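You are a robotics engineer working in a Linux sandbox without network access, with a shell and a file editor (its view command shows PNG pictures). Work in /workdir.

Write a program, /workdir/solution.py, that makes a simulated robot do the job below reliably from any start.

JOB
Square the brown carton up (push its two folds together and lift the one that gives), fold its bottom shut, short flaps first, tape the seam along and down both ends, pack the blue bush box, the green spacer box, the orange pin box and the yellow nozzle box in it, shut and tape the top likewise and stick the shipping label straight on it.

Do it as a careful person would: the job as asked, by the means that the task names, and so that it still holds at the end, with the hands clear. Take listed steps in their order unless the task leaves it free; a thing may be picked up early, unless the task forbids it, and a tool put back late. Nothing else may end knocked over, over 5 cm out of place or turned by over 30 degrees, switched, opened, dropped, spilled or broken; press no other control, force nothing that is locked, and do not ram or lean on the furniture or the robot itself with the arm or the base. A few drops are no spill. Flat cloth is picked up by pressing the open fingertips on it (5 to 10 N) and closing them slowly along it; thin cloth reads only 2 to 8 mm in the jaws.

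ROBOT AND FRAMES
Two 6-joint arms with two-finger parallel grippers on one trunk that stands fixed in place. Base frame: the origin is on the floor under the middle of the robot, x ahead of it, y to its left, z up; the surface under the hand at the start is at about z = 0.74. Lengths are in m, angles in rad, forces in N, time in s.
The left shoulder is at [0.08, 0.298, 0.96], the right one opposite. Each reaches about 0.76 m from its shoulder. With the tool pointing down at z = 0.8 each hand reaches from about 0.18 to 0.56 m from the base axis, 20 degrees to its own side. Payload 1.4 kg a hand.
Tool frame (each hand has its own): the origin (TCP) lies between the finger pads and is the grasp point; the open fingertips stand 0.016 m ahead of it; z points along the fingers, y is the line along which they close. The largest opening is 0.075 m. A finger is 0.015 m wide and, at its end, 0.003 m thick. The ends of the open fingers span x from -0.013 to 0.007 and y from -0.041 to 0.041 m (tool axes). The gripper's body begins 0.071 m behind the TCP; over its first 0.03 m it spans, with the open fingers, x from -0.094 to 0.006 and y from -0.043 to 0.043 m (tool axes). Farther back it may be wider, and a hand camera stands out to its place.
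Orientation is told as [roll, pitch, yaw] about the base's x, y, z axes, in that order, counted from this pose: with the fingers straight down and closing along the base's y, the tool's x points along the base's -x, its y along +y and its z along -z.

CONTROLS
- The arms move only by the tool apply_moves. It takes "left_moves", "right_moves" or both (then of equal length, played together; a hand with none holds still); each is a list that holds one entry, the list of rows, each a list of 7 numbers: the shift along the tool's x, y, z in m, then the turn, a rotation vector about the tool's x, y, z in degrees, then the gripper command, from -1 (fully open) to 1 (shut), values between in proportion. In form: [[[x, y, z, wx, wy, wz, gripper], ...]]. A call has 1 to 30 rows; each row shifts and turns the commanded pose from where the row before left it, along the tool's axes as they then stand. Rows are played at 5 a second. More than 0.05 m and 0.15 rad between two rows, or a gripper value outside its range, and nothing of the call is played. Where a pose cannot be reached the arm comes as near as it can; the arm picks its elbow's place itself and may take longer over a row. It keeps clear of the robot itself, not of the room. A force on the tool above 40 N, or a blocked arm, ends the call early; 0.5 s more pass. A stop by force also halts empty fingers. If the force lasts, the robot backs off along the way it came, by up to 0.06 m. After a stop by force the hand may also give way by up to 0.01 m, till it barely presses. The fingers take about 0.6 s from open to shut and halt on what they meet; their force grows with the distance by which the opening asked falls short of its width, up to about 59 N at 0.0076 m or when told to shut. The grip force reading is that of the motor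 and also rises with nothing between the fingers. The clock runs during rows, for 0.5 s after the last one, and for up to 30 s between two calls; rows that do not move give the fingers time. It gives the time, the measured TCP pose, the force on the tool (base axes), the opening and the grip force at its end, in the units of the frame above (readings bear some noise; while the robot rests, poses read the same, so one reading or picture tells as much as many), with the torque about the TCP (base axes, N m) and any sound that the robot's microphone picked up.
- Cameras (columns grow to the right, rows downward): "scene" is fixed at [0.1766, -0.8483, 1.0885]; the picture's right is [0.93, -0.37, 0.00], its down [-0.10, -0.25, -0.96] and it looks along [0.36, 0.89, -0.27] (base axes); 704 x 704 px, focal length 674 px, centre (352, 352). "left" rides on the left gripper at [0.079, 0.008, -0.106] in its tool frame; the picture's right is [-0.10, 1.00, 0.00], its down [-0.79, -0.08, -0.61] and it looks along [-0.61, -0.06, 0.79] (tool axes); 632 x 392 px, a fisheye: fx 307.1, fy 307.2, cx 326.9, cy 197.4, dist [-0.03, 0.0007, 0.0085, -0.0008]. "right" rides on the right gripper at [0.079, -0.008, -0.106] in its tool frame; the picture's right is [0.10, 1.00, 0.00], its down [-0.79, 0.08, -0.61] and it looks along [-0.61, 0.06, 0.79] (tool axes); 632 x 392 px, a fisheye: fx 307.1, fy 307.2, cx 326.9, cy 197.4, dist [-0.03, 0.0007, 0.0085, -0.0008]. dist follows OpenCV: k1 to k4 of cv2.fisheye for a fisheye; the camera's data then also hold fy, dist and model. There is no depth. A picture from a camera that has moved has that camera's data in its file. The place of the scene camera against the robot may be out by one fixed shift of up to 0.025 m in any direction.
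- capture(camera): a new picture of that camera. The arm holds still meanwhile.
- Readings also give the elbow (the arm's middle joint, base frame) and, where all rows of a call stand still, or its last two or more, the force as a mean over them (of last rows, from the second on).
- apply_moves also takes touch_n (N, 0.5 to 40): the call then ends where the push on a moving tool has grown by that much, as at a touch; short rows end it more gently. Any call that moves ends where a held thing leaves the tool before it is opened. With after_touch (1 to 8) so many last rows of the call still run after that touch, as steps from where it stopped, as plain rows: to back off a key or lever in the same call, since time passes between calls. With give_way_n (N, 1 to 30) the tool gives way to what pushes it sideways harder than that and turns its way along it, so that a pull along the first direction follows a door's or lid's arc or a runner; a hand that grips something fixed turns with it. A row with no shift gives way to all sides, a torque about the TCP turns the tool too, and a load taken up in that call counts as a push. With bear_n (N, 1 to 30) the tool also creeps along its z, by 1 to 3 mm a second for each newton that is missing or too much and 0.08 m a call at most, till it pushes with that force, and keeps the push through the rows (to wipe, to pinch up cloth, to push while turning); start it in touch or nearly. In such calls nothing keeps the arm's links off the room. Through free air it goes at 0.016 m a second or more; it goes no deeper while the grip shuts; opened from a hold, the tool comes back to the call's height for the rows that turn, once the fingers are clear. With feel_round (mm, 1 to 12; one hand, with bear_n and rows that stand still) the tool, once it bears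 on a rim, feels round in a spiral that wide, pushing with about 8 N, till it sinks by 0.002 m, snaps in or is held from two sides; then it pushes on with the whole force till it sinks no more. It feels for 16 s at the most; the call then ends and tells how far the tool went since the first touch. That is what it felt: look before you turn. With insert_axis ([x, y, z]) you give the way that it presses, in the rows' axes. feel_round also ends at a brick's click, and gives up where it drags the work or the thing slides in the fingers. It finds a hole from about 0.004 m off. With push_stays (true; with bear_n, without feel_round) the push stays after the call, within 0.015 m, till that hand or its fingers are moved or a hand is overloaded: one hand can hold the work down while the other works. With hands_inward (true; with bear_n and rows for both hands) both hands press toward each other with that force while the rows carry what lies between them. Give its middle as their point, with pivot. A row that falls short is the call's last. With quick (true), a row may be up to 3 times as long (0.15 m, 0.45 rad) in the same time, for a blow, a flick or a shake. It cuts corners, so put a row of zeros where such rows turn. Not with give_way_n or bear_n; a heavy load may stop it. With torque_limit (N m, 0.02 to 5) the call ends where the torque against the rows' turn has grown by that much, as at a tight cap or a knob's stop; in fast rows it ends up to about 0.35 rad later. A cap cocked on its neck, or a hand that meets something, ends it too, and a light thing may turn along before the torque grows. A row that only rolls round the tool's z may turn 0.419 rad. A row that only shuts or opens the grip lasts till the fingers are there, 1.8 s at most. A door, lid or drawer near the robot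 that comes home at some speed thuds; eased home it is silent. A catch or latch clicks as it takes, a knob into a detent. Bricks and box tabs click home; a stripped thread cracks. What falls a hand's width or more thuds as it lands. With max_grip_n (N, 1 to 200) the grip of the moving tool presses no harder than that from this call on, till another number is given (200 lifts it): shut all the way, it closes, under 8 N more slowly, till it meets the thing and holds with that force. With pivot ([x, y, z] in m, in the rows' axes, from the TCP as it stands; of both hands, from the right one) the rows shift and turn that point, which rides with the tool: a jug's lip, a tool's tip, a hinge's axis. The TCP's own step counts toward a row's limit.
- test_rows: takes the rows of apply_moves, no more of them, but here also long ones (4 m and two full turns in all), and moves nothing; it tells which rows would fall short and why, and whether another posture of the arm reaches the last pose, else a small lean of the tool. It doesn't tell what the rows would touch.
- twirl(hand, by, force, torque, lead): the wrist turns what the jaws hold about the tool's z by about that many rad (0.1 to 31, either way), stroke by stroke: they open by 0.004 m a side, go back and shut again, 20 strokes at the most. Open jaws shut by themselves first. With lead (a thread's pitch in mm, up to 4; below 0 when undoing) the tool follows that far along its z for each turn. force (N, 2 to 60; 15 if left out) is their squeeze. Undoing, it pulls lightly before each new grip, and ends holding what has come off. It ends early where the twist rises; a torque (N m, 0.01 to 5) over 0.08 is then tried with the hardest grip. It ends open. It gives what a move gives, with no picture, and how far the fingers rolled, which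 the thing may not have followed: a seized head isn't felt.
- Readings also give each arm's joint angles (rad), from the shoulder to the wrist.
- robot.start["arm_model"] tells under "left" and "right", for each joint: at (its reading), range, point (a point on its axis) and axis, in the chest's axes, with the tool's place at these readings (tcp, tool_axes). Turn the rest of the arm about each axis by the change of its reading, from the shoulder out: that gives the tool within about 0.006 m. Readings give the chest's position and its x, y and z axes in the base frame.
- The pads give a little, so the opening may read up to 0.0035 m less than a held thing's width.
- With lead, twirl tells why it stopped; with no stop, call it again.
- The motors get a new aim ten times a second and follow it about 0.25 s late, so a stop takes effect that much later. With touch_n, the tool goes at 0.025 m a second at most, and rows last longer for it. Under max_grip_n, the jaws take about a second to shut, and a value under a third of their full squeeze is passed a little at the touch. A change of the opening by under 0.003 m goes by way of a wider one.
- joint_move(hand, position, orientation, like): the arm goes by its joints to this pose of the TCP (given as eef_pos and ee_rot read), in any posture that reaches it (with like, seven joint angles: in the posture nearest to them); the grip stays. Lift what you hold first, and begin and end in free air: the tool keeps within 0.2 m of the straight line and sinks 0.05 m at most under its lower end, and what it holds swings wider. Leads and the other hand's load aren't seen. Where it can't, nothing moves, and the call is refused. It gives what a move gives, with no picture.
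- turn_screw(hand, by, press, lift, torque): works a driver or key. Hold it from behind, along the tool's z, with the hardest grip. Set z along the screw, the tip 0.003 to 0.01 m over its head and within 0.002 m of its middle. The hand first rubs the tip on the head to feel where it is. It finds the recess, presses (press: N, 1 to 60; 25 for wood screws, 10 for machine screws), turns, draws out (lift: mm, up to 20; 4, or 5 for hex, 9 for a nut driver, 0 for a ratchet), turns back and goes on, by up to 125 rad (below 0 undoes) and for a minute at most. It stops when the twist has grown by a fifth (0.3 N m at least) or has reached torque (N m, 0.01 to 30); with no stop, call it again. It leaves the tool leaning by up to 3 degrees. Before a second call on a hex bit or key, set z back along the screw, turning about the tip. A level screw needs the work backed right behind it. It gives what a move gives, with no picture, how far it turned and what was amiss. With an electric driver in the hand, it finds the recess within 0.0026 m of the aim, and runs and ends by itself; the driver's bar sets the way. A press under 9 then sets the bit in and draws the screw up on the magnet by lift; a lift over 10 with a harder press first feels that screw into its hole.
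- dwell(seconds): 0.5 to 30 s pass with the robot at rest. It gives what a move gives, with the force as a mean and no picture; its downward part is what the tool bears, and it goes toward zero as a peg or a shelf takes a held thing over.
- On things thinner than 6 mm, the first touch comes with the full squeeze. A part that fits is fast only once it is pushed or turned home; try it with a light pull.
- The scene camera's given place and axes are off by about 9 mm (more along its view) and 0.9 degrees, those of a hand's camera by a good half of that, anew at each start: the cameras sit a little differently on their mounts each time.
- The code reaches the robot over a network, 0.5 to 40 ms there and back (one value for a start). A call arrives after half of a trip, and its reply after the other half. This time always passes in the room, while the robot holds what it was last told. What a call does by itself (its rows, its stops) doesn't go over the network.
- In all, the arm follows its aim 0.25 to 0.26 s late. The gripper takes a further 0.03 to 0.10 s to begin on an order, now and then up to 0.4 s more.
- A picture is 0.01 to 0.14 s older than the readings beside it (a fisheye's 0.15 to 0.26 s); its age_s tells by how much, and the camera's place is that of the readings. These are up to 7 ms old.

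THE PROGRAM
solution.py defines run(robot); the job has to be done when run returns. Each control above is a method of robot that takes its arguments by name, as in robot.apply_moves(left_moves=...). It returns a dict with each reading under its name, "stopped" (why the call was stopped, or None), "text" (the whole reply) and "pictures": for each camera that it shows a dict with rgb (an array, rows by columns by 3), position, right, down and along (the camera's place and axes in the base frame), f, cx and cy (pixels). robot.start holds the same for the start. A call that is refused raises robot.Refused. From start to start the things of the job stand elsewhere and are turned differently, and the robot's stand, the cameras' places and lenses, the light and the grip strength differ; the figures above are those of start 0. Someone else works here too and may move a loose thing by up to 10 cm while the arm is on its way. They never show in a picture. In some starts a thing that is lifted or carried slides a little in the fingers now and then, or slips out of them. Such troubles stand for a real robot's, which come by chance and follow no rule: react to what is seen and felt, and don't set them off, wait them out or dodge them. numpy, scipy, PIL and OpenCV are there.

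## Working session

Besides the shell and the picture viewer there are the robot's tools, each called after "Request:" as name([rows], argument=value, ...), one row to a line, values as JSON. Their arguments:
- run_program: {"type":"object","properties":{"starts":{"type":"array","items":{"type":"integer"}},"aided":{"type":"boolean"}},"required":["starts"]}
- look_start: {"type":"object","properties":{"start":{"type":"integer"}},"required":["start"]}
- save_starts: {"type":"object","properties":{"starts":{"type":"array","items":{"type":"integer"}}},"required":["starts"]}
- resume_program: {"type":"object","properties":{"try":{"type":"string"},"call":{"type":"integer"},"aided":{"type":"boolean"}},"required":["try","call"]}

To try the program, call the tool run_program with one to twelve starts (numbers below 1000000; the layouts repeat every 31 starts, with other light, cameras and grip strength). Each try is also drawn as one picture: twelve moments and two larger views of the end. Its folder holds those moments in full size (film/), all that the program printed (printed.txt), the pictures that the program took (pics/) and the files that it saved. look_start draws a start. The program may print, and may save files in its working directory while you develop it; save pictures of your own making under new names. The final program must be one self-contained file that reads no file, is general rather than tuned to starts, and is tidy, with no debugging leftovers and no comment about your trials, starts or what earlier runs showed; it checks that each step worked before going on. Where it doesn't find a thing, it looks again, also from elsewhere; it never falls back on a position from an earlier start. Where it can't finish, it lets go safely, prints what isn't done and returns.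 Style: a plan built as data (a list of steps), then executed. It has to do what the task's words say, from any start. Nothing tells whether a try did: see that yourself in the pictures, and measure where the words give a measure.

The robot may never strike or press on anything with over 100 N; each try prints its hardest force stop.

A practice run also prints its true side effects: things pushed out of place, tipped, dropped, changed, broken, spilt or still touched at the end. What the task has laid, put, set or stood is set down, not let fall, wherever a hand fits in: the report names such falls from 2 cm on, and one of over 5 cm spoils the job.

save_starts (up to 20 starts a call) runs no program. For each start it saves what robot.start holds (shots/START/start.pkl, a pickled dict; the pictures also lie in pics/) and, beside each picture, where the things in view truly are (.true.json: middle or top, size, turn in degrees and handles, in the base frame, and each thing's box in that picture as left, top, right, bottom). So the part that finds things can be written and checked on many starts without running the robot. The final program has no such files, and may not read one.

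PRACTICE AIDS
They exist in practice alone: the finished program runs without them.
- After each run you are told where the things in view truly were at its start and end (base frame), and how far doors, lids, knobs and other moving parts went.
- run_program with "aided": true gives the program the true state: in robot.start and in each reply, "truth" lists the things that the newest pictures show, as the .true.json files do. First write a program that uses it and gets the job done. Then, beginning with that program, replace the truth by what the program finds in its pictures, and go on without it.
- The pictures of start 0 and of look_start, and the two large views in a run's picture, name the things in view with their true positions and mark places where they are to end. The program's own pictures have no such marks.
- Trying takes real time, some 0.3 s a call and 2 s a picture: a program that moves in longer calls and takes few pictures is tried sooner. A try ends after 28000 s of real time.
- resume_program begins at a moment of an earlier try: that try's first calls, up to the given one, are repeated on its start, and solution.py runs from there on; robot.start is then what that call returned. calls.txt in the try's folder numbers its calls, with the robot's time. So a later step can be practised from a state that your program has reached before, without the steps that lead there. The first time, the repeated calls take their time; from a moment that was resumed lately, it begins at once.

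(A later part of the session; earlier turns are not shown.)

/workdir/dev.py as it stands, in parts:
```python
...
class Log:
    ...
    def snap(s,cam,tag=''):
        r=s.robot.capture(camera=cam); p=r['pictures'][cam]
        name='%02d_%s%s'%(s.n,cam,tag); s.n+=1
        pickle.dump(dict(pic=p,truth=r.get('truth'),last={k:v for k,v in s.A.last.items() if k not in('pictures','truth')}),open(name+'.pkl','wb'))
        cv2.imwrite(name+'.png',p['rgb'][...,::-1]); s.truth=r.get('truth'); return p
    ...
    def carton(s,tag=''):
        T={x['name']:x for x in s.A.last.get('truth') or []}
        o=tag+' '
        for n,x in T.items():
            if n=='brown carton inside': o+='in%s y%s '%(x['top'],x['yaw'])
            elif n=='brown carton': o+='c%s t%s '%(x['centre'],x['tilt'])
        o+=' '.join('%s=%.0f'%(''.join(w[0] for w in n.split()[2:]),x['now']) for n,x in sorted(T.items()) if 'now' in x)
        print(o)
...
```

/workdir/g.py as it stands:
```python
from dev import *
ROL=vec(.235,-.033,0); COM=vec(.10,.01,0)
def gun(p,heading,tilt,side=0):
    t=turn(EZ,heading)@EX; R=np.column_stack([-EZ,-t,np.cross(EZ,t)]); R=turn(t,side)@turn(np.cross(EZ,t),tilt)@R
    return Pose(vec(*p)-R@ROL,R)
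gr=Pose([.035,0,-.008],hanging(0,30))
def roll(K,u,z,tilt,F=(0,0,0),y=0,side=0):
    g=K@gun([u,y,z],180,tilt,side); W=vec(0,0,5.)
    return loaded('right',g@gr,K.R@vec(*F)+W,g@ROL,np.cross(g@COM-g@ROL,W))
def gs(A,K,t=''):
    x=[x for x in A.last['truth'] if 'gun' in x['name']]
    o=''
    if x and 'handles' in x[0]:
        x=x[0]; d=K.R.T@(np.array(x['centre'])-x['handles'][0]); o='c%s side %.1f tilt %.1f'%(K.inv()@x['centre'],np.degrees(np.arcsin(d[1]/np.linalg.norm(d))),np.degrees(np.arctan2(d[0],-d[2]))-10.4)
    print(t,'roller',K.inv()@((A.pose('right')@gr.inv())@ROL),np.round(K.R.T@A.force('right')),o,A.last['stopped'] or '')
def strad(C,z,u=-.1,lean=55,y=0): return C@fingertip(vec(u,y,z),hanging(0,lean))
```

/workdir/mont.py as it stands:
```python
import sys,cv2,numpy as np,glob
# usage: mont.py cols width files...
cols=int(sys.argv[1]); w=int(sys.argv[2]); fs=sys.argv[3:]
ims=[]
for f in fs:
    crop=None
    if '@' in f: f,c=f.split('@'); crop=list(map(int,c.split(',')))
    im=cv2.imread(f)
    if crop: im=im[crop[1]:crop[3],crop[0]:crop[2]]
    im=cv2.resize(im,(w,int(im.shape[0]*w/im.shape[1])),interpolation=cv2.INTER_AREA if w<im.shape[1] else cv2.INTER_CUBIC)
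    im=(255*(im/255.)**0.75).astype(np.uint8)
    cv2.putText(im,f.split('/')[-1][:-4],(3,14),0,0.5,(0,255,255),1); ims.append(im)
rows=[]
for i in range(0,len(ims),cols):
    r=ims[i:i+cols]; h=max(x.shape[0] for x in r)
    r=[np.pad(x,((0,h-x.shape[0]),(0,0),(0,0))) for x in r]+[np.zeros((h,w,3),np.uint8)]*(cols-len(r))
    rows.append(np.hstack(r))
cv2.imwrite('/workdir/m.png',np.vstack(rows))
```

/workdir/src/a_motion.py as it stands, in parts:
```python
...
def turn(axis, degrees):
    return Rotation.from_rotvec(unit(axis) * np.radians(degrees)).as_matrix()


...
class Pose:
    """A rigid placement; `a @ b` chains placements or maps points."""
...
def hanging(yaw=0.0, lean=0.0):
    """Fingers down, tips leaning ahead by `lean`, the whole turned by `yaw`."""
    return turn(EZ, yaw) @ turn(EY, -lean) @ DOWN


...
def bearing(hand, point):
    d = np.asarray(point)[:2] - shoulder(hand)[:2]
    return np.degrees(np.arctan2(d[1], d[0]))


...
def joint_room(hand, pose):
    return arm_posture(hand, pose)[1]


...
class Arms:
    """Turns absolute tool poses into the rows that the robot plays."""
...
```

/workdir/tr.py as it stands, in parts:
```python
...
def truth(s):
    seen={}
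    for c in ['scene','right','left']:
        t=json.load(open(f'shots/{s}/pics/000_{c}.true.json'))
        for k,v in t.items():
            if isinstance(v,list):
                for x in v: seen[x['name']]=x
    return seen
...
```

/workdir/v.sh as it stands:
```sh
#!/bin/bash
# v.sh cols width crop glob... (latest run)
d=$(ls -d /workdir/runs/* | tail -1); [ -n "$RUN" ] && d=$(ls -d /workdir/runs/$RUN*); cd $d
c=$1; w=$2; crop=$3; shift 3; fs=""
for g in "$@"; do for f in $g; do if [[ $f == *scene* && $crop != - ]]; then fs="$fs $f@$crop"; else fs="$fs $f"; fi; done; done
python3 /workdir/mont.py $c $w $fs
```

Request:
resume_program(try="033_start0", call=97, aided=true)

```text
start 0: the program ran to its end; ended at 178 s after 12 calls; force stops 0; side effects: pk carton back bottom is still touched; pk carton front bottom is still touched; pk gun is still touched; picture: runs/034_start0/film.png
truly, at the start (base frame, m): brown carton middle [0.45, -0.045, 0.742], turned -90.0 degrees; blue bush box middle [0.367, 0.144, 0.759], turned -154.0 degrees; brown carton inside top [0.405, -0.045, 0.828], turned -90.0 degrees; green spacer box middle [0.307, 0.296, 0.757], turned -155.0 degrees; orange pin box middle [0.516, 0.154, 0.755], turned 67.0 degrees; yellow nozzle box middle [0.435, 0.281, 0.758], turned -174.0 degrees; shipping label middle [0.62, 0.205, 0.815], turned -90.0 degrees; brown carton front bottom flap middle [0.356, -0.045, 0.742], turned to 0.0 degrees (shut 90.0, open 0.0); brown carton left bottom flap middle [0.36, -0.01, 0.749], turned to 0.0 degrees (shut 90.0, open 0.0); brown carton back bottom flap middle [0.356, -0.215, 0.752], turned to 0.0 degrees (shut 90.0, open 0.0); brown carton left wall middle [0.45,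 -0.01, 0.749], turned to 2.0 degrees (shut 90.0, open 0.0); brown carton right bottom flap middle [0.36, -0.25, 0.745], turned to -0.0 degrees (shut 90.0, open 0.0); brown carton back wall middle [0.45, -0.215, 0.752], turned to 178.0 degrees (shut 90.0, open 0.0); notes bin middle [0.52, 0.415, 0.802], turned -90.0 degrees; brown carton right wall middle [0.45, -0.25, 0.745], turned to 2.0 degrees (shut 90.0, open 0.0); brown carton left top flap middle [0.54, -0.01, 0.749], turned to 0.0 degrees (shut 90.0, open 0.0)
truly, at the end (base frame, m): brown carton middle [0.405, -0.05, 0.885], turned 170.0 degrees; blue bush box middle [0.367, 0.144, 0.759], turned -154.0 degrees; brown carton inside top [0.387, -0.135, 0.929], turned 170.0 degrees; green spacer box middle [0.307, 0.296, 0.757], turned -155.0 degrees; orange pin box middle [0.521, 0.14, 0.755], turned 76.0 degrees; yellow nozzle box middle [0.435, 0.281, 0.758], turned -174.0 degrees; shipping label middle [0.62, 0.205, 0.815], turned -90.0 degrees; brown carton right bottom flap middle [0.312, -0.121, 0.919], turned to 98.2 degrees (shut 90.0, open 0.0); brown carton right wall middle [0.273, -0.116, 0.876], turned to 91.4 degrees (shut 90.0, open 0.0); brown carton front bottom flap middle [0.394, -0.092, 0.935], turned to 90.3 degrees (shut 90.0, open 0.0); red tape gun middle [0.488, -0.156, 1.085], turned -18.0 degrees; brown carton back bottom flap middle [0.384, -0.179, 0.935], turned to 90.3 degrees (shut 90.0, open 0.0); brown carton back wall middle [0.38, -0.222, 0.885], turned to 88.6 degrees (shut 90.0, open 0.0); brown carton left bottom flap middle [0.466, -0.15, 0.937], turned to 90.0 degrees (shut 90.0, open 0.0); brown carton right top flap middle [0.279, -0.116, 0.786], turned to 0.0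 degrees (shut 90.0, open 0.0); brown carton front top flap middle [0.411, -0.053, 0.791], turned to 2.7 degrees (shut 90.0, open 0.0)
truly, parts that move: brown carton front bottom flap turns from 90 (shut) to 0 (open) degrees: 0 at the start, 0 to 90.3 on the way, 90.3 at the end; brown carton left bottom flap turns from 90 (shut) to 0 (open) degrees: 0 at the start, 0 to 90.1 on the way, 90 at the end; brown carton back bottom flap turns from 90 (shut) to 0 (open) degrees: 0 at the start, 0 to 90.3 on the way, 90.3 at the end; brown carton left wall turns from 90 (shut) to 0 (open) degrees: 2 at the start, 2 to 91.5 on the way, 91.4 at the end; brown carton right bottom flap turns from 90 (shut) to 0 (open) degrees: -0 at the start, -0 to 98.2 on the way, 98.2 at the end; brown carton back wall turns from 90 (shut) to 0 (open) degrees: 178 at the start, 88.5 to 178 on the way, 88.6 at the end; brown carton right wall turns from 90 (shut) to 0 (open) degrees: 2 at the start, 2 to 91.5 on the way, 91.4 at the end; brown carton left top flap turns from 90 (shut) to 0 (open) degrees: 0 at the start, 0 to 0 on the way, 0 at the end
 roller [0.177 0.001 0.025] [ 1. -1. -3.] c[0.189 0.003 0.169] side -0.2 tilt 14.8 
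 roller [ 0.161 -0.003 -0.061] [-5.  1. -6.] c[0.193 0.001 0.079] side -0.6 tilt 6.9 
 roller [ 0.133 -0.002 -0.058] [ 4.  1. -5.] c[ 0.174 -0.001  0.081] side -0.2 tilt 5.7 
 c[0.416, -0.048, 0.876] t90 in[0.403, -0.134, 0.921] y172.0 bbf=90 bw=89 fbf=90 ftf=3 lbf=90 lw=91 rbf=98 rtf=0 rw=91
   NOTE heard: rip
 roller [ 0.132 -0.001 -0.01 ] [ 2.  1. -7.] c[0.168 0.    0.131] side -0.5 tilt 8.3 
   NOTE heard: rip
 roller [ 0.112 -0.025  0.017] [10. -1. -2.] c[ 0.087 -0.011  0.162] side -5.5 tilt 32.8 
 c[0.405, -0.05, 0.885] t90 in[0.387, -0.135, 0.929] y170.0 bbf=90 bw=89 fbf=90 ftf=3 lbf=90 rbf=98 rtf=0 rw=91
```

```bash
cd /workdir && ./v.sh 3 600 - '0*.png'
```

```text
(no output)
```

View /workdir/m.png

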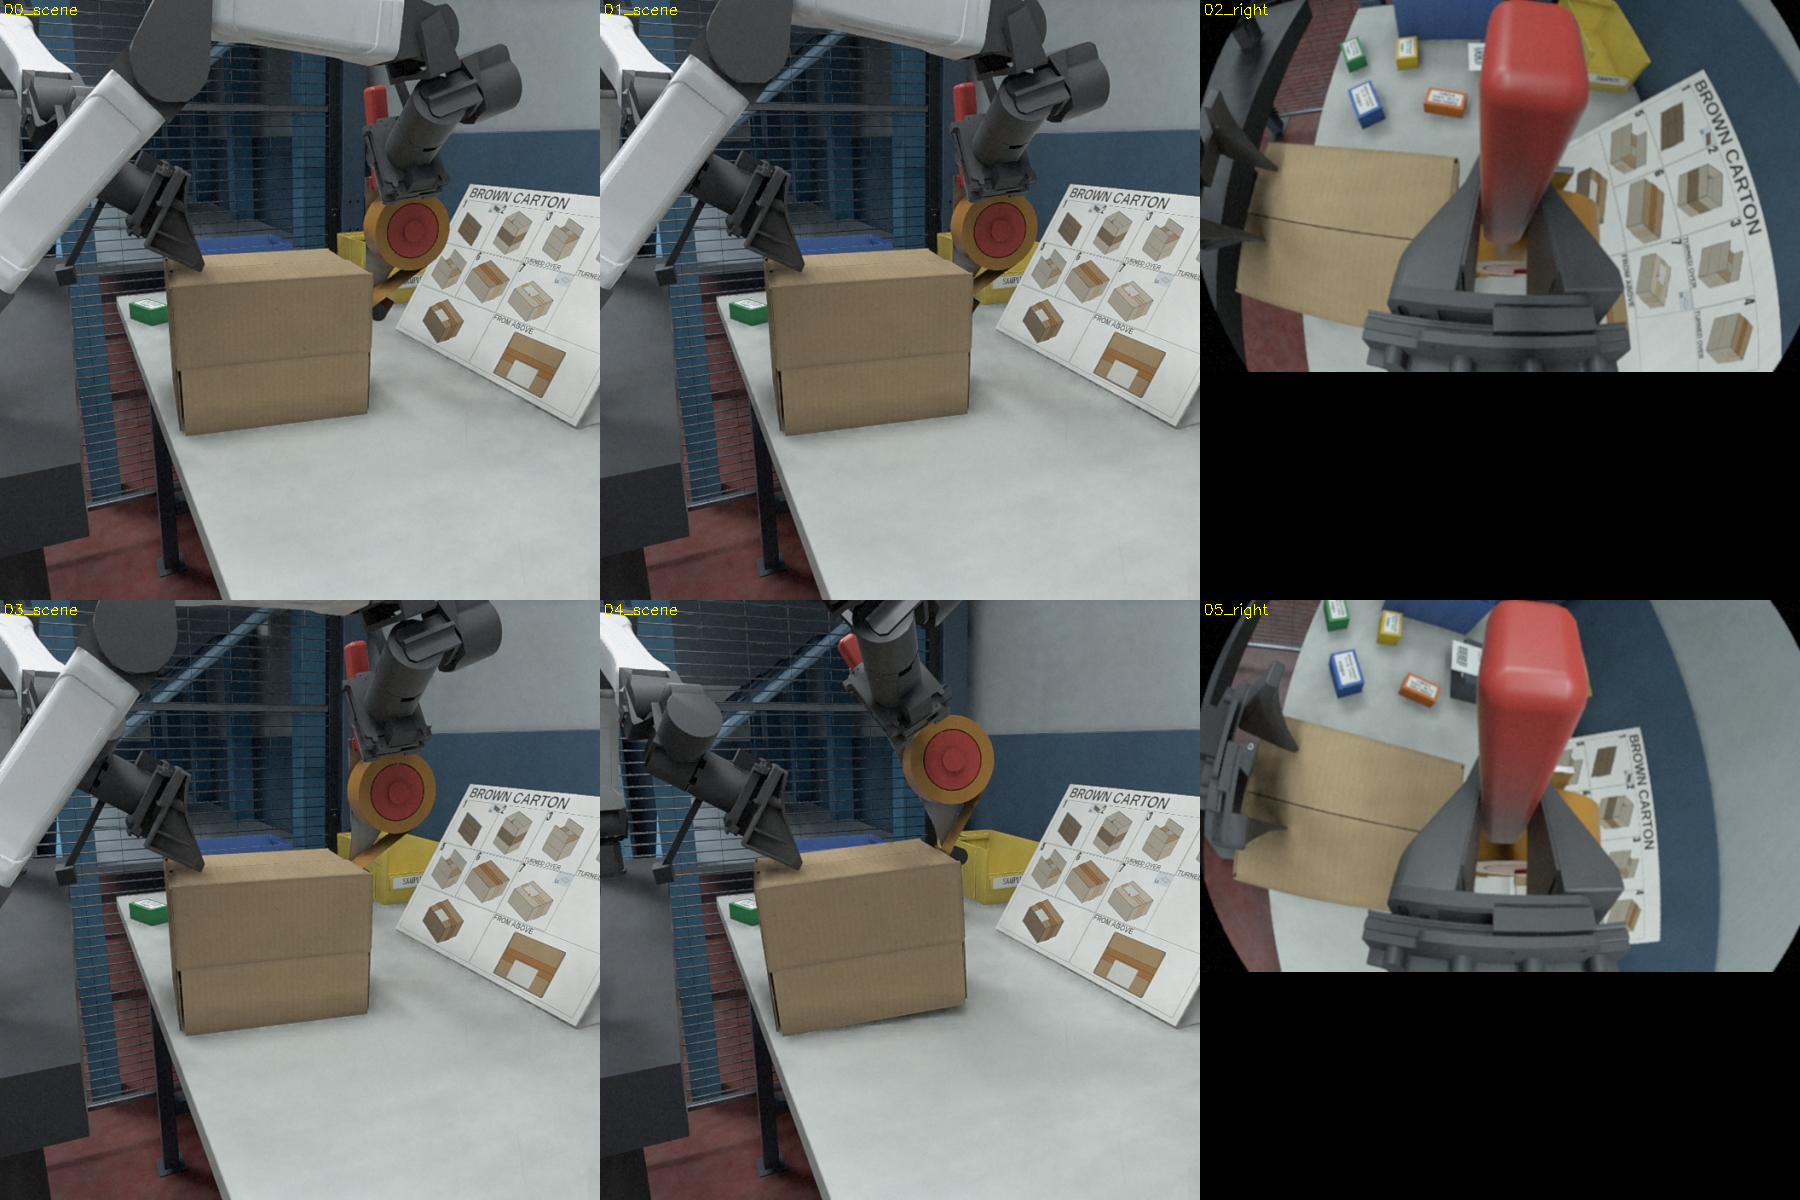

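```bash
cd /workdir && cat > solution.py <<'E'
import sys; sys.path.insert(0,'/workdir')
from g import *
def run(robot):
    A=Arms(robot); L=Log(robot,A); A.gap['right']=0
    K=Pose([.403,-.133,.923],turn(EZ,-8)); A.aim['right']=roll(K,.135,.0,8,(-5,0,0))
    A.go('right',roll(K,.137,.02,10),roll(K,.135,.04,12),speed=.04); gs(A,K); L.snap('scene')
    A.go('right',roll(K,.11,.04,15),speed=.04); gs(A,K); L.snap('scene')
    A.go('right',roll(K,.10,.018,15,(0,0,-6)),speed=.04); gs(A,K); 
    A.go('right',roll(K,.04,.018,15,(0,0,-6)),speed=.04); gs(A,K); L.carton(); L.snap('scene')
    A.go('right',roll(K,-.02,.018,10,(0,0,-6)),speed=.04); gs(A,K); L.carton(); L.snap('scene'); L.snap('right');L.snap('left')
E
```

```text
(no output)
```

Request:
resume_program(try="034_start0", call=106, aided=true)

```text
start 0: the program ran to its end; ended at 183 s after 11 calls; force stops 0; side effects: pk carton back bottom is still touched; pk carton front bottom is still touched; pk gun is still touched; picture: runs/035_start0/film.png
truly, at the start (base frame, m): brown carton middle [0.45, -0.045, 0.742], turned -90.0 degrees; blue bush box middle [0.367, 0.144, 0.759], turned -154.0 degrees; brown carton inside top [0.405, -0.045, 0.828], turned -90.0 degrees; green spacer box middle [0.307, 0.296, 0.757], turned -155.0 degrees; orange pin box middle [0.516, 0.154, 0.755], turned 67.0 degrees; yellow nozzle box middle [0.435, 0.281, 0.758], turned -174.0 degrees; shipping label middle [0.62, 0.205, 0.815], turned -90.0 degrees; brown carton front bottom flap middle [0.356, -0.045, 0.742], turned to 0.0 degrees (shut 90.0, open 0.0); brown carton left bottom flap middle [0.36, -0.01, 0.749], turned to 0.0 degrees (shut 90.0, open 0.0); brown carton back bottom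 flap middle [0.356, -0.215, 0.752], turned to 0.0 degrees (shut 90.0, open 0.0); brown carton left wall middle [0.45, -0.01, 0.749], turned to 2.0 degrees (shut 90.0, open 0.0); brown carton right bottom flap middle [0.36, -0.25, 0.745], turned to -0.0 degrees (shut 90.0, open 0.0); brown carton back wall middle [0.45, -0.215, 0.752], turned to 178.0 degrees (shut 90.0, open 0.0); notes bin middle [0.52, 0.415, 0.802], turned -90.0 degrees; brown carton right wall middle [0.45, -0.25, 0.745], turned to 2.0 degrees (shut 90.0, open 0.0); brown carton left top flap middle [0.54, -0.01, 0.749], turned to 0.0 degrees (shut 90.0, open 0.0)
truly, at the end (base frame, m): brown carton middle [0.416, -0.048, 0.876], turned 172.0 degrees; blue bush box middle [0.367, 0.144, 0.759], turned -154.0 degrees; brown carton inside top [0.403, -0.134, 0.921], turned 172.0 degrees; green spacer box middle [0.307, 0.296, 0.757], turned -155.0 degrees; orange pin box middle [0.521, 0.14, 0.755], turned 76.0 degrees; yellow nozzle box middle [0.435, 0.281, 0.758], turned -174.0 degrees; shipping label middle [0.62, 0.205, 0.815], turned -90.0 degrees; brown carton right bottom flap middle [0.327, -0.122, 0.917], turned to 98.2 degrees (shut 90.0, open 0.0); brown carton right wall middle [0.285, -0.117, 0.876], turned to 91.4 degrees (shut 90.0, open 0.0); red tape gun middle [0.419, -0.128, 1.09], turned -2.0 degrees; brown carton front bottom flap middle [0.409, -0.091, 0.927], turned to 90.3 degrees (shut 90.0, open 0.0); brown carton back bottom flap middle [0.401, -0.178, 0.927], turned to 90.3 degrees (shut 90.0, open 0.0); brown carton back wall middle [0.395, -0.22, 0.876], turned to 88.6 degrees (shut 90.0, open 0.0); brown carton right top flap middle [0.285, -0.116, 0.786], turned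 to 0.0 degrees (shut 90.0, open 0.0); brown carton front top flap middle [0.415, -0.051, 0.783], turned to 3.3 degrees (shut 90.0, open 0.0); brown carton back top flap middle [0.395, -0.222, 0.783], turned to -1.3 degrees (shut 90.0, open 0.0)
truly, parts that move: brown carton front bottom flap turns from 90 (shut) to 0 (open) degrees: 0 at the start, 0 to 90.3 on the way, 90.3 at the end; brown carton left bottom flap turns from 90 (shut) to 0 (open) degrees: 0 at the start, 0 to 0 on the way, 0 at the end; brown carton back bottom flap turns from 90 (shut) to 0 (open) degrees: 0 at the start, 0 to 90.3 on the way, 90.3 at the end; brown carton left wall turns from 90 (shut) to 0 (open) degrees: 2 at the start, 2 to 91.4 on the way, 91.4 at the end; brown carton right bottom flap turns from 90 (shut) to 0 (open) degrees: -0 at the start, -0 to 98.2 on the way, 98.2 at the end; brown carton back wall turns from 90 (shut) to 0 (open) degrees: 178 at the start, 88.5 to 178 on the way, 88.6 at the end; brown carton right wall turns from 90 (shut) to 0 (open) degrees: 2 at the start, 2 to 91.5 on the way, 91.4 at the end; brown carton left top flap turns from 90 (shut) to 0 (open) degrees: 0 at the start, 0 to 0 on the way, 0 at the end
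   NOTE heard: rip
 roller [ 0.133 -0.001  0.031] [ 7. -1. -0.] c[0.155 0.001 0.173] side -0.0 tilt 11.5 
 roller [0.108 0.001 0.032] [ 4. -2. -3.] c[0.124 0.002 0.175] side -0.3 tilt 14.0 
   NOTE heard: rip
 roller [0.107 0.006 0.019] [ 4. -1.  9.] c[0.114 0.005 0.167] side 1.9 tilt 17.0 
   NOTE heard: rip, rip
 roller [0.055 0.005 0.02 ] [ 2. -0.  6.] c[0.059 0.006 0.168] side 1.6 tilt 19.5 
 c[0.416, -0.048, 0.876] t90 in[0.403, -0.134, 0.921] y172.0 bbf=90 btf=-1 bw=89 fbf=90 ftf=3 rbf=98 rtf=0 rw=91
   NOTE heard: rip
 roller [0.001 0.006 0.02 ] [ 1. -1.  4.] c[0.015 0.007 0.167] side 1.7 tilt 15.6 
 c[0.416, -0.048, 0.876] t90 in[0.403, -0.134, 0.921] y172.0 bbf=90 btf=-1 bw=89 fbf=90 ftf=3 rbf=98 rtf=0 rw=91
```

```bash
cd /workdir && ./v.sh 3 600 150,100,550,500 '0*.png'
```

```text
(no output)
```

View /workdir/m.png

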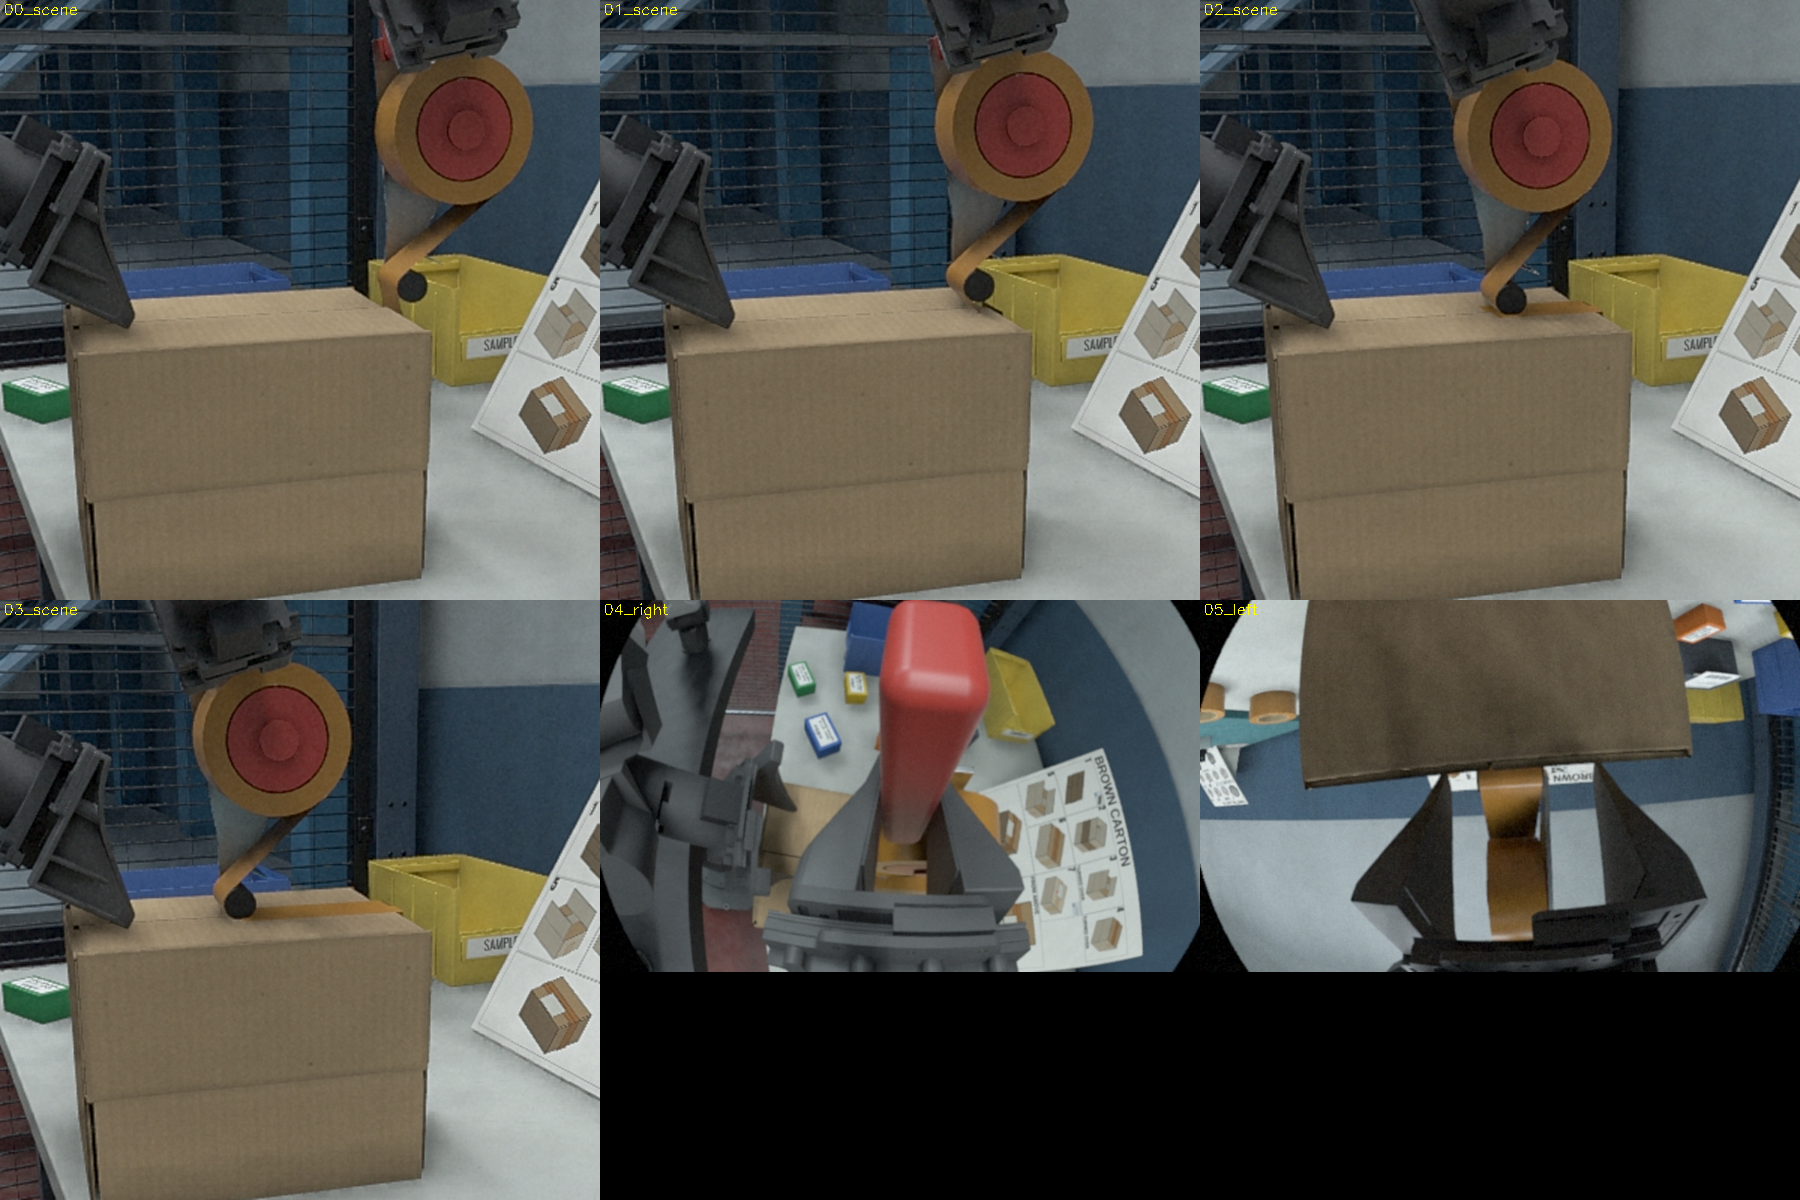

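```bash
cd /workdir && cat > t4.py <<'E'
from g import *
import itertools
path=[(.15,-.055,(0,5,8)),(.14,.035,(5,10,15,25)),(.0,.02,(10,20,30,40)),(-.07,.02,(20,30,40,50)),(-.14,.03,(30,40,50,60)),(-.14,-.02,(52,60)),(-.14,-.075,(52,60)),(-.15,-.075,(25,))]
for top in (.923,.845):
  res=[]
  for lean,gx in ((0,.035),(15,.035),(30,.035),(45,.035)):
    gr=Pose([gx,0,-.008],hanging(0,lean))
    for x,y,yaw in itertools.product((.40,.43,.46,.49),(-.2,-.15,-.1,-.05,0,.05),(-30,-20,-10,0,10,20)):
        K=Pose([x,y,top],turn(EZ,yaw)); r=[]
        for u,z,ts in path:
            r.append(max(joint_room('right',K@gun([u,0,z],180,t)@gr) for t in ts))
            if r[-1]<-.15: break
        res.append((round(min(r),2),lean,x,y,yaw,np.round(r,2)))
  res.sort(key=lambda r:-r[0])
  for r in res[:16]: print(top,*r)
E
python3 t4.py
```

```text
0.923 0.09 15 0.4 -0.2 -10 [0.23 0.22 0.22 0.22 0.2  0.13 0.09 0.21]
0.923 0.05 15 0.4 -0.15 0 [0.05 0.21 0.21 0.21 0.16 0.13 0.13 0.2 ]
0.923 0.0 15 0.43 -0.2 -10 [0.11 0.23 0.23 0.23 0.22 0.21 0.   0.22]
0.923 -0.05 30 0.4 -0.15 0 [-0.05  0.36  0.47  0.47  0.26  0.19  0.16  0.46]
0.923 -0.1 15 0.43 -0.1 0 [ 0.04  0.25  0.19  0.17  0.14  0.08 -0.1  -0.03]
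0.923 -0.1 30 0.43 -0.15 -10 [ 0.21  0.27  0.19  0.11 -0.07 -0.09 -0.1  -0.08]
0.923 -0.11 15 0.4 -0.1 0 [ 0.23  0.23  0.17  0.13  0.05  0.02 -0.11 -0.09]
0.923 -0.15 15 0.4 -0.1 -10 [-0.12 -0.06 -0.09 -0.08 -0.05 -0.05 -0.15]
0.923 -0.15 30 0.43 -0.2 -10 [-0.1   0.4   0.46  0.44  0.41  0.06 -0.15]
0.923 -0.15 30 0.43 -0.1 -20 [-0.1  -0.06 -0.15]
0.923 -0.15 45 0.4 -0.05 -10 [ 0.02  0.01 -0.15]
0.923 -0.15 45 0.46 -0.1 -20 [-0.01 -0.01 -0.15]
0.923 -0.16 15 0.4 -0.15 -20 [-0.16]
0.923 -0.16 15 0.4 -0.05 10 [-0.16]
0.923 -0.16 15 0.4 0.05 10 [-0.16]
0.923 -0.16 15 0.46 -0.15 -10 [ 0.13  0.15  0.11  0.09  0.09  0.01 -0.11 -0.16]
0.845 -0.07 15 0.4 -0.15 0 [ 0.23  0.22  0.22  0.21  0.19  0.07 -0.07  0.2 ]
0.845 -0.08 15 0.4 -0.1 10 [-0.08  0.21  0.22  0.21  0.19  0.14  0.09  0.21]
0.845 -0.09 30 0.4 -0.1 10 [-0.02  0.47  0.47  0.47  0.43  0.12 -0.09  0.32]
0.845 -0.09 45 0.4 -0.2 -10 [ 0.4   0.43  0.41  0.37  0.21 -0.09 -0.09  0.24]
0.845 -0.1 30 0.4 -0.15 0 [ 0.36  0.48  0.48  0.48  0.45  0.1  -0.1   0.21]
0.845 -0.11 15 0.43 -0.15 0 [ 0.01  0.22  0.22  0.21  0.2   0.05 -0.11  0.2 ]
0.845 -0.12 30 0.4 -0.2 0 [ 0.09  0.41  0.42  0.31 -0.12  0.04  0.11  0.38]
0.845 -0.13 45 0.4 -0.2 0 [ 0.13  0.47  0.63  0.45  0.01 -0.13  0.06  0.38]
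0.845 -0.13 45 0.4 -0.1 10 [-0.08  0.5   0.5   0.51  0.48 -0.1  -0.13  0.34]
0.845 -0.14 45 0.4 -0.15 10 [-0.14  0.4   0.61  0.5   0.07 -0.11  0.1   0.44]
0.845 -0.15 15 0.46 -0.1 -10 [-0.12 -0.05 -0.06 -0.03 -0.1  -0.15]
0.845 -0.15 30 0.43 -0.1 -20 [-0.1  -0.06 -0.15]
0.845 -0.15 30 0.49 -0.15 -20 [ 0.04  0.06 -0.01 -0.04 -0.06 -0.13 -0.15]
0.845 -0.15 45 0.4 -0.05 -10 [ 0.03  0.02 -0.15]
0.845 -0.15 45 0.4 0 0 [ 0.07  0.07 -0.06 -0.15]
0.845 -0.15 45 0.43 -0.1 0 [-0.    0.32  0.26  0.19  0.02 -0.14 -0.15]
```

```bash
cd /workdir && cat tr.py && cat > t4.py <<'E'
from g import *
from tr import *
import itertools
path=[(.15,-.055,(-15,)),(.14,.035,(0,10)),(.0,.02,(10,25,40)),(-.14,.03,(40,55)),(-.14,-.02,(60,70)),(-.14,-.075,(60,70)),(-.15,-.075,(25,))]
res=[]
for lean in (-15,0,15,30,45):
    gr=Pose([.04,0,-.008],hanging(180,-lean))
    for x,y,yaw in itertools.product((.38,.42,.46),(-.15,-.1,-.05,0,.05),(-105,-90,-75,-60,-45,-30,-15)):
        r=[]
        for top in (.923,.845):
          K=Pose([x,y,top],turn(EZ,yaw))
          for u,z,ts in path:
            r.append(max(joint_room('right',K@gun([u,0,z],180,t)@gr) for t in ts))
            if r[-1]<0: break
        res.append((round(min(r),2),lean,x,y,yaw))
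res.sort(key=lambda r:-r[0])
for yaw in (-105,-90,-75,-60,-45,-30,-15): print([tuple(map(float,r)) for r in res if r[-1]==yaw][:7])
for s in range(31):
    T=truth(s); g=T['red tape gun']; h=g.get('handles',[None])[0]
    if h is None: print(s,g); continue
    G=Pose(h,turn(EZ,g['yaw']))
    print(s,h[:2],g['yaw'],round(g['yaw']-bearing('right',h)),[float(round(joint_room('right',G@Pose([.04,0,-.008],hanging(180,-l))),2)) for l in (0,15,30)],[(n[:12],x['centre'][:2]) for n,x in T.items() if 'roll' in n])
E
python3 t4.py
```

```text
import json,pickle,numpy as np
def truth(s):
    seen={}
    for c in ['scene','right','left']:
        t=json.load(open(f'shots/{s}/pics/000_{c}.true.json'))
        for k,v in t.items():
            if isinstance(v,list):
                for x in v: seen[x['name']]=x
    return seen
def start(s): return pickle.load(open(f'shots/{s}/start.pkl','rb'))
[(-0.03, 0.0, 0.42, -0.15, -105.0), (-0.05, 0.0, 0.42, -0.1, -105.0), (-0.12, 0.0, 0.38, -0.15, -105.0), (-0.14, 0.0, 0.46, -0.15, -105.0), (-0.22, 0.0, 0.38, -0.1, -105.0), (-0.44, 0.0, 0.38, -0.05, -105.0), (-0.58, -15.0, 0.46, -0.15, -105.0)]
[(0.31, 0.0, 0.46, -0.15, -90.0), (0.26, 0.0, 0.46, -0.1, -90.0), (0.21, 0.0, 0.42, -0.15, -90.0), (0.16, 0.0, 0.42, -0.1, -90.0), (0.12, 15.0, 0.42, -0.15, -90.0), (0.09, 0.0, 0.38, -0.15, -90.0), (0.08, 15.0, 0.38, -0.15, -90.0)]
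[(0.38, 0.0, 0.46, -0.15, -75.0), (0.37, 0.0, 0.46, -0.1, -75.0), (0.37, 15.0, 0.46, -0.15, -75.0), (0.36, 0.0, 0.46, -0.05, -75.0), (0.34, 0.0, 0.42, -0.15, -75.0), (0.34, 15.0, 0.46, -0.1, -75.0), (0.33, 0.0, 0.42, -0.1, -75.0)]
[(0.51, 15.0, 0.46, -0.15, -60.0), (0.49, 0.0, 0.46, 0.05, -60.0), (0.48, 0.0, 0.46, 0.0, -60.0), (0.48, 15.0, 0.46, -0.1, -60.0), (0.46, 15.0, 0.46, -0.05, -60.0), (0.45, 15.0, 0.46, 0.0, -60.0), (0.42, 0.0, 0.42, 0.05, -60.0)]
[(0.62, 15.0, 0.46, 0.0, -45.0), (0.61, 15.0, 0.46, 0.05, -45.0), (0.55, 15.0, 0.46, -0.05, -45.0), (0.54, 15.0, 0.42, -0.05, -45.0), (0.54, 15.0, 0.42, 0.0, -45.0), (0.54, 15.0, 0.42, 0.05, -45.0), (0.46, 15.0, 0.38, 0.05, -45.0)]
[(0.57, 15.0, 0.38, 0.05, -30.0), (0.53, 15.0, 0.42, 0.05, -30.0), (0.45, 15.0, 0.38, 0.0, -30.0), (0.4, 15.0, 0.42, 0.0, -30.0), (0.34, 15.0, 0.38, -0.05, -30.0), (0.28, 15.0, 0.42, -0.05, -30.0), (0.23, 15.0, 0.38, -0.1, -30.0)]
[(0.14, 15.0, 0.38, 0.0, -15.0), (0.07, 15.0, 0.38, 0.05, -15.0), (0.02, 15.0, 0.38, -0.05, -15.0), (-0.08, -15.0, 0.42, -0.1, -15.0), (-0.08, 0.0, 0.38, -0.05, -15.0), (-0.08, 0.0, 0.46, -0.05, -15.0), (-0.09, 0.0, 0.42, -0.05, -15.0)]Traceback (most recent call last):
  File "/workdir/t4.py", line 19, in <module>
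    T=truth(s); g=T['red tape gun']; h=g.get('handles',[None])[0]
                  ~^^^^^^^^^^^^^^^^
KeyError: 'red tape gun'
```

```bash
cd /workdir && cat > t5.py <<'E'
from g import *
from tr import *
for s in range(31):
    T=truth(s); g=T.get('red tape gun')
    if g is None: print(s,'none'); continue
    h=vec(*g['centre'])-turn(EZ,g['yaw'])@vec(.0934,.017,0)
    G=Pose(h,turn(EZ,g['yaw']))
    print(s,h[:2],g['yaw'],round(g['yaw']-bearing('right',h)),[float(round(joint_room('right',G@Pose([.04,0,-.008],hanging(180,-l))),2)) for l in (0,15,30)],[(n[:12],x['centre'][:2]) for n,x in T.items() if 'roll' in n or 'leaf' in n])
E
python3 t5.py; python3 lay.py
```

```text
0 none
1 none
2 none
3 none
4 none
5 none
6 none
7 none
8 none
9 none
10 none
11 none
12 none
13 none
14 none
15 none
16 none
17 none
18 none
19 none
20 none
21 none
22 none
23 none
24 none
25 none
26 none
27 none
28 none
29 none
30 none
```

```bash
cd /workdir && tail -3 lay.py; ls -la *.png
```

```text
    cv2.putText(im,str(s),(3,200),0,.5,(0,0,255)); ims.append(im)
ims+=[np.zeros_like(im)]*4
cv2.imwrite('m.png',np.vstack([np.hstack(ims[i:i+5]) for i in range(0,35,5)]))
-rw-r--r-- 1 agent agent  166059 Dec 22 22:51 m.png
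-rw-r--r-- 1 agent agent 3864478 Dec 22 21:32 m1.png
-rw-r--r-- 1 agent agent 4246562 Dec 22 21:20 m2.png
-rw-r--r-- 1 agent agent 2034613 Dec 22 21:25 z.png
```

View /workdir/m.png

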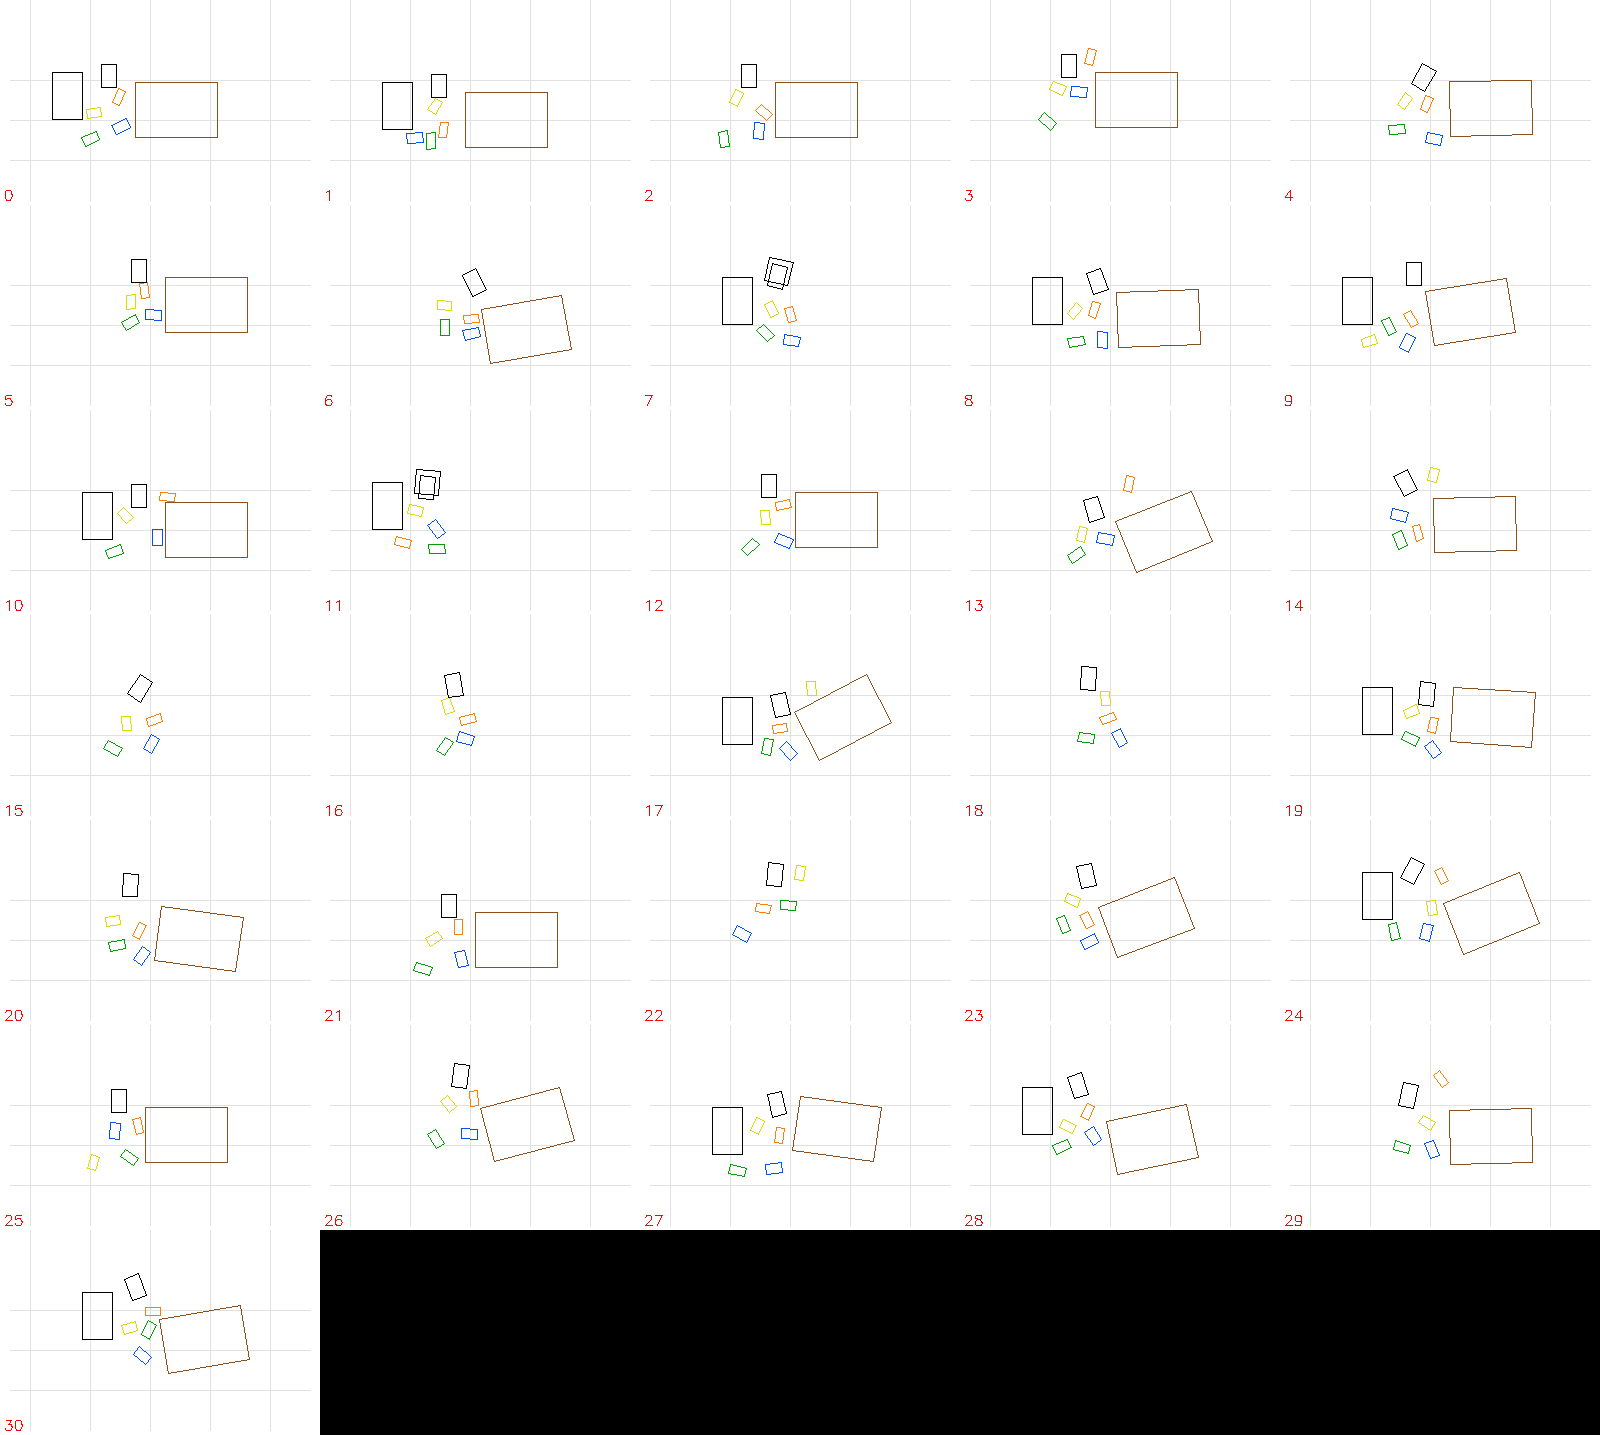

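```bash
cd /workdir && python3 - <<'E'
import cv2,numpy as np
ims=[]
for s in range(31):
    im=cv2.imread(f'shots/{s}/pics/000_scene.png')[204:]; im=cv2.resize(im,(352,250),interpolation=cv2.INTER_AREA); cv2.putText(im,str(s),(3,15),0,.5,(0,255,255)); ims.append(im)
ims+=[np.zeros_like(im)]*4
cv2.imwrite('m1.png',np.vstack([np.hstack(ims[i:i+5]) for i in range(0,35,5)]))
E
```

```text
(no output)
```

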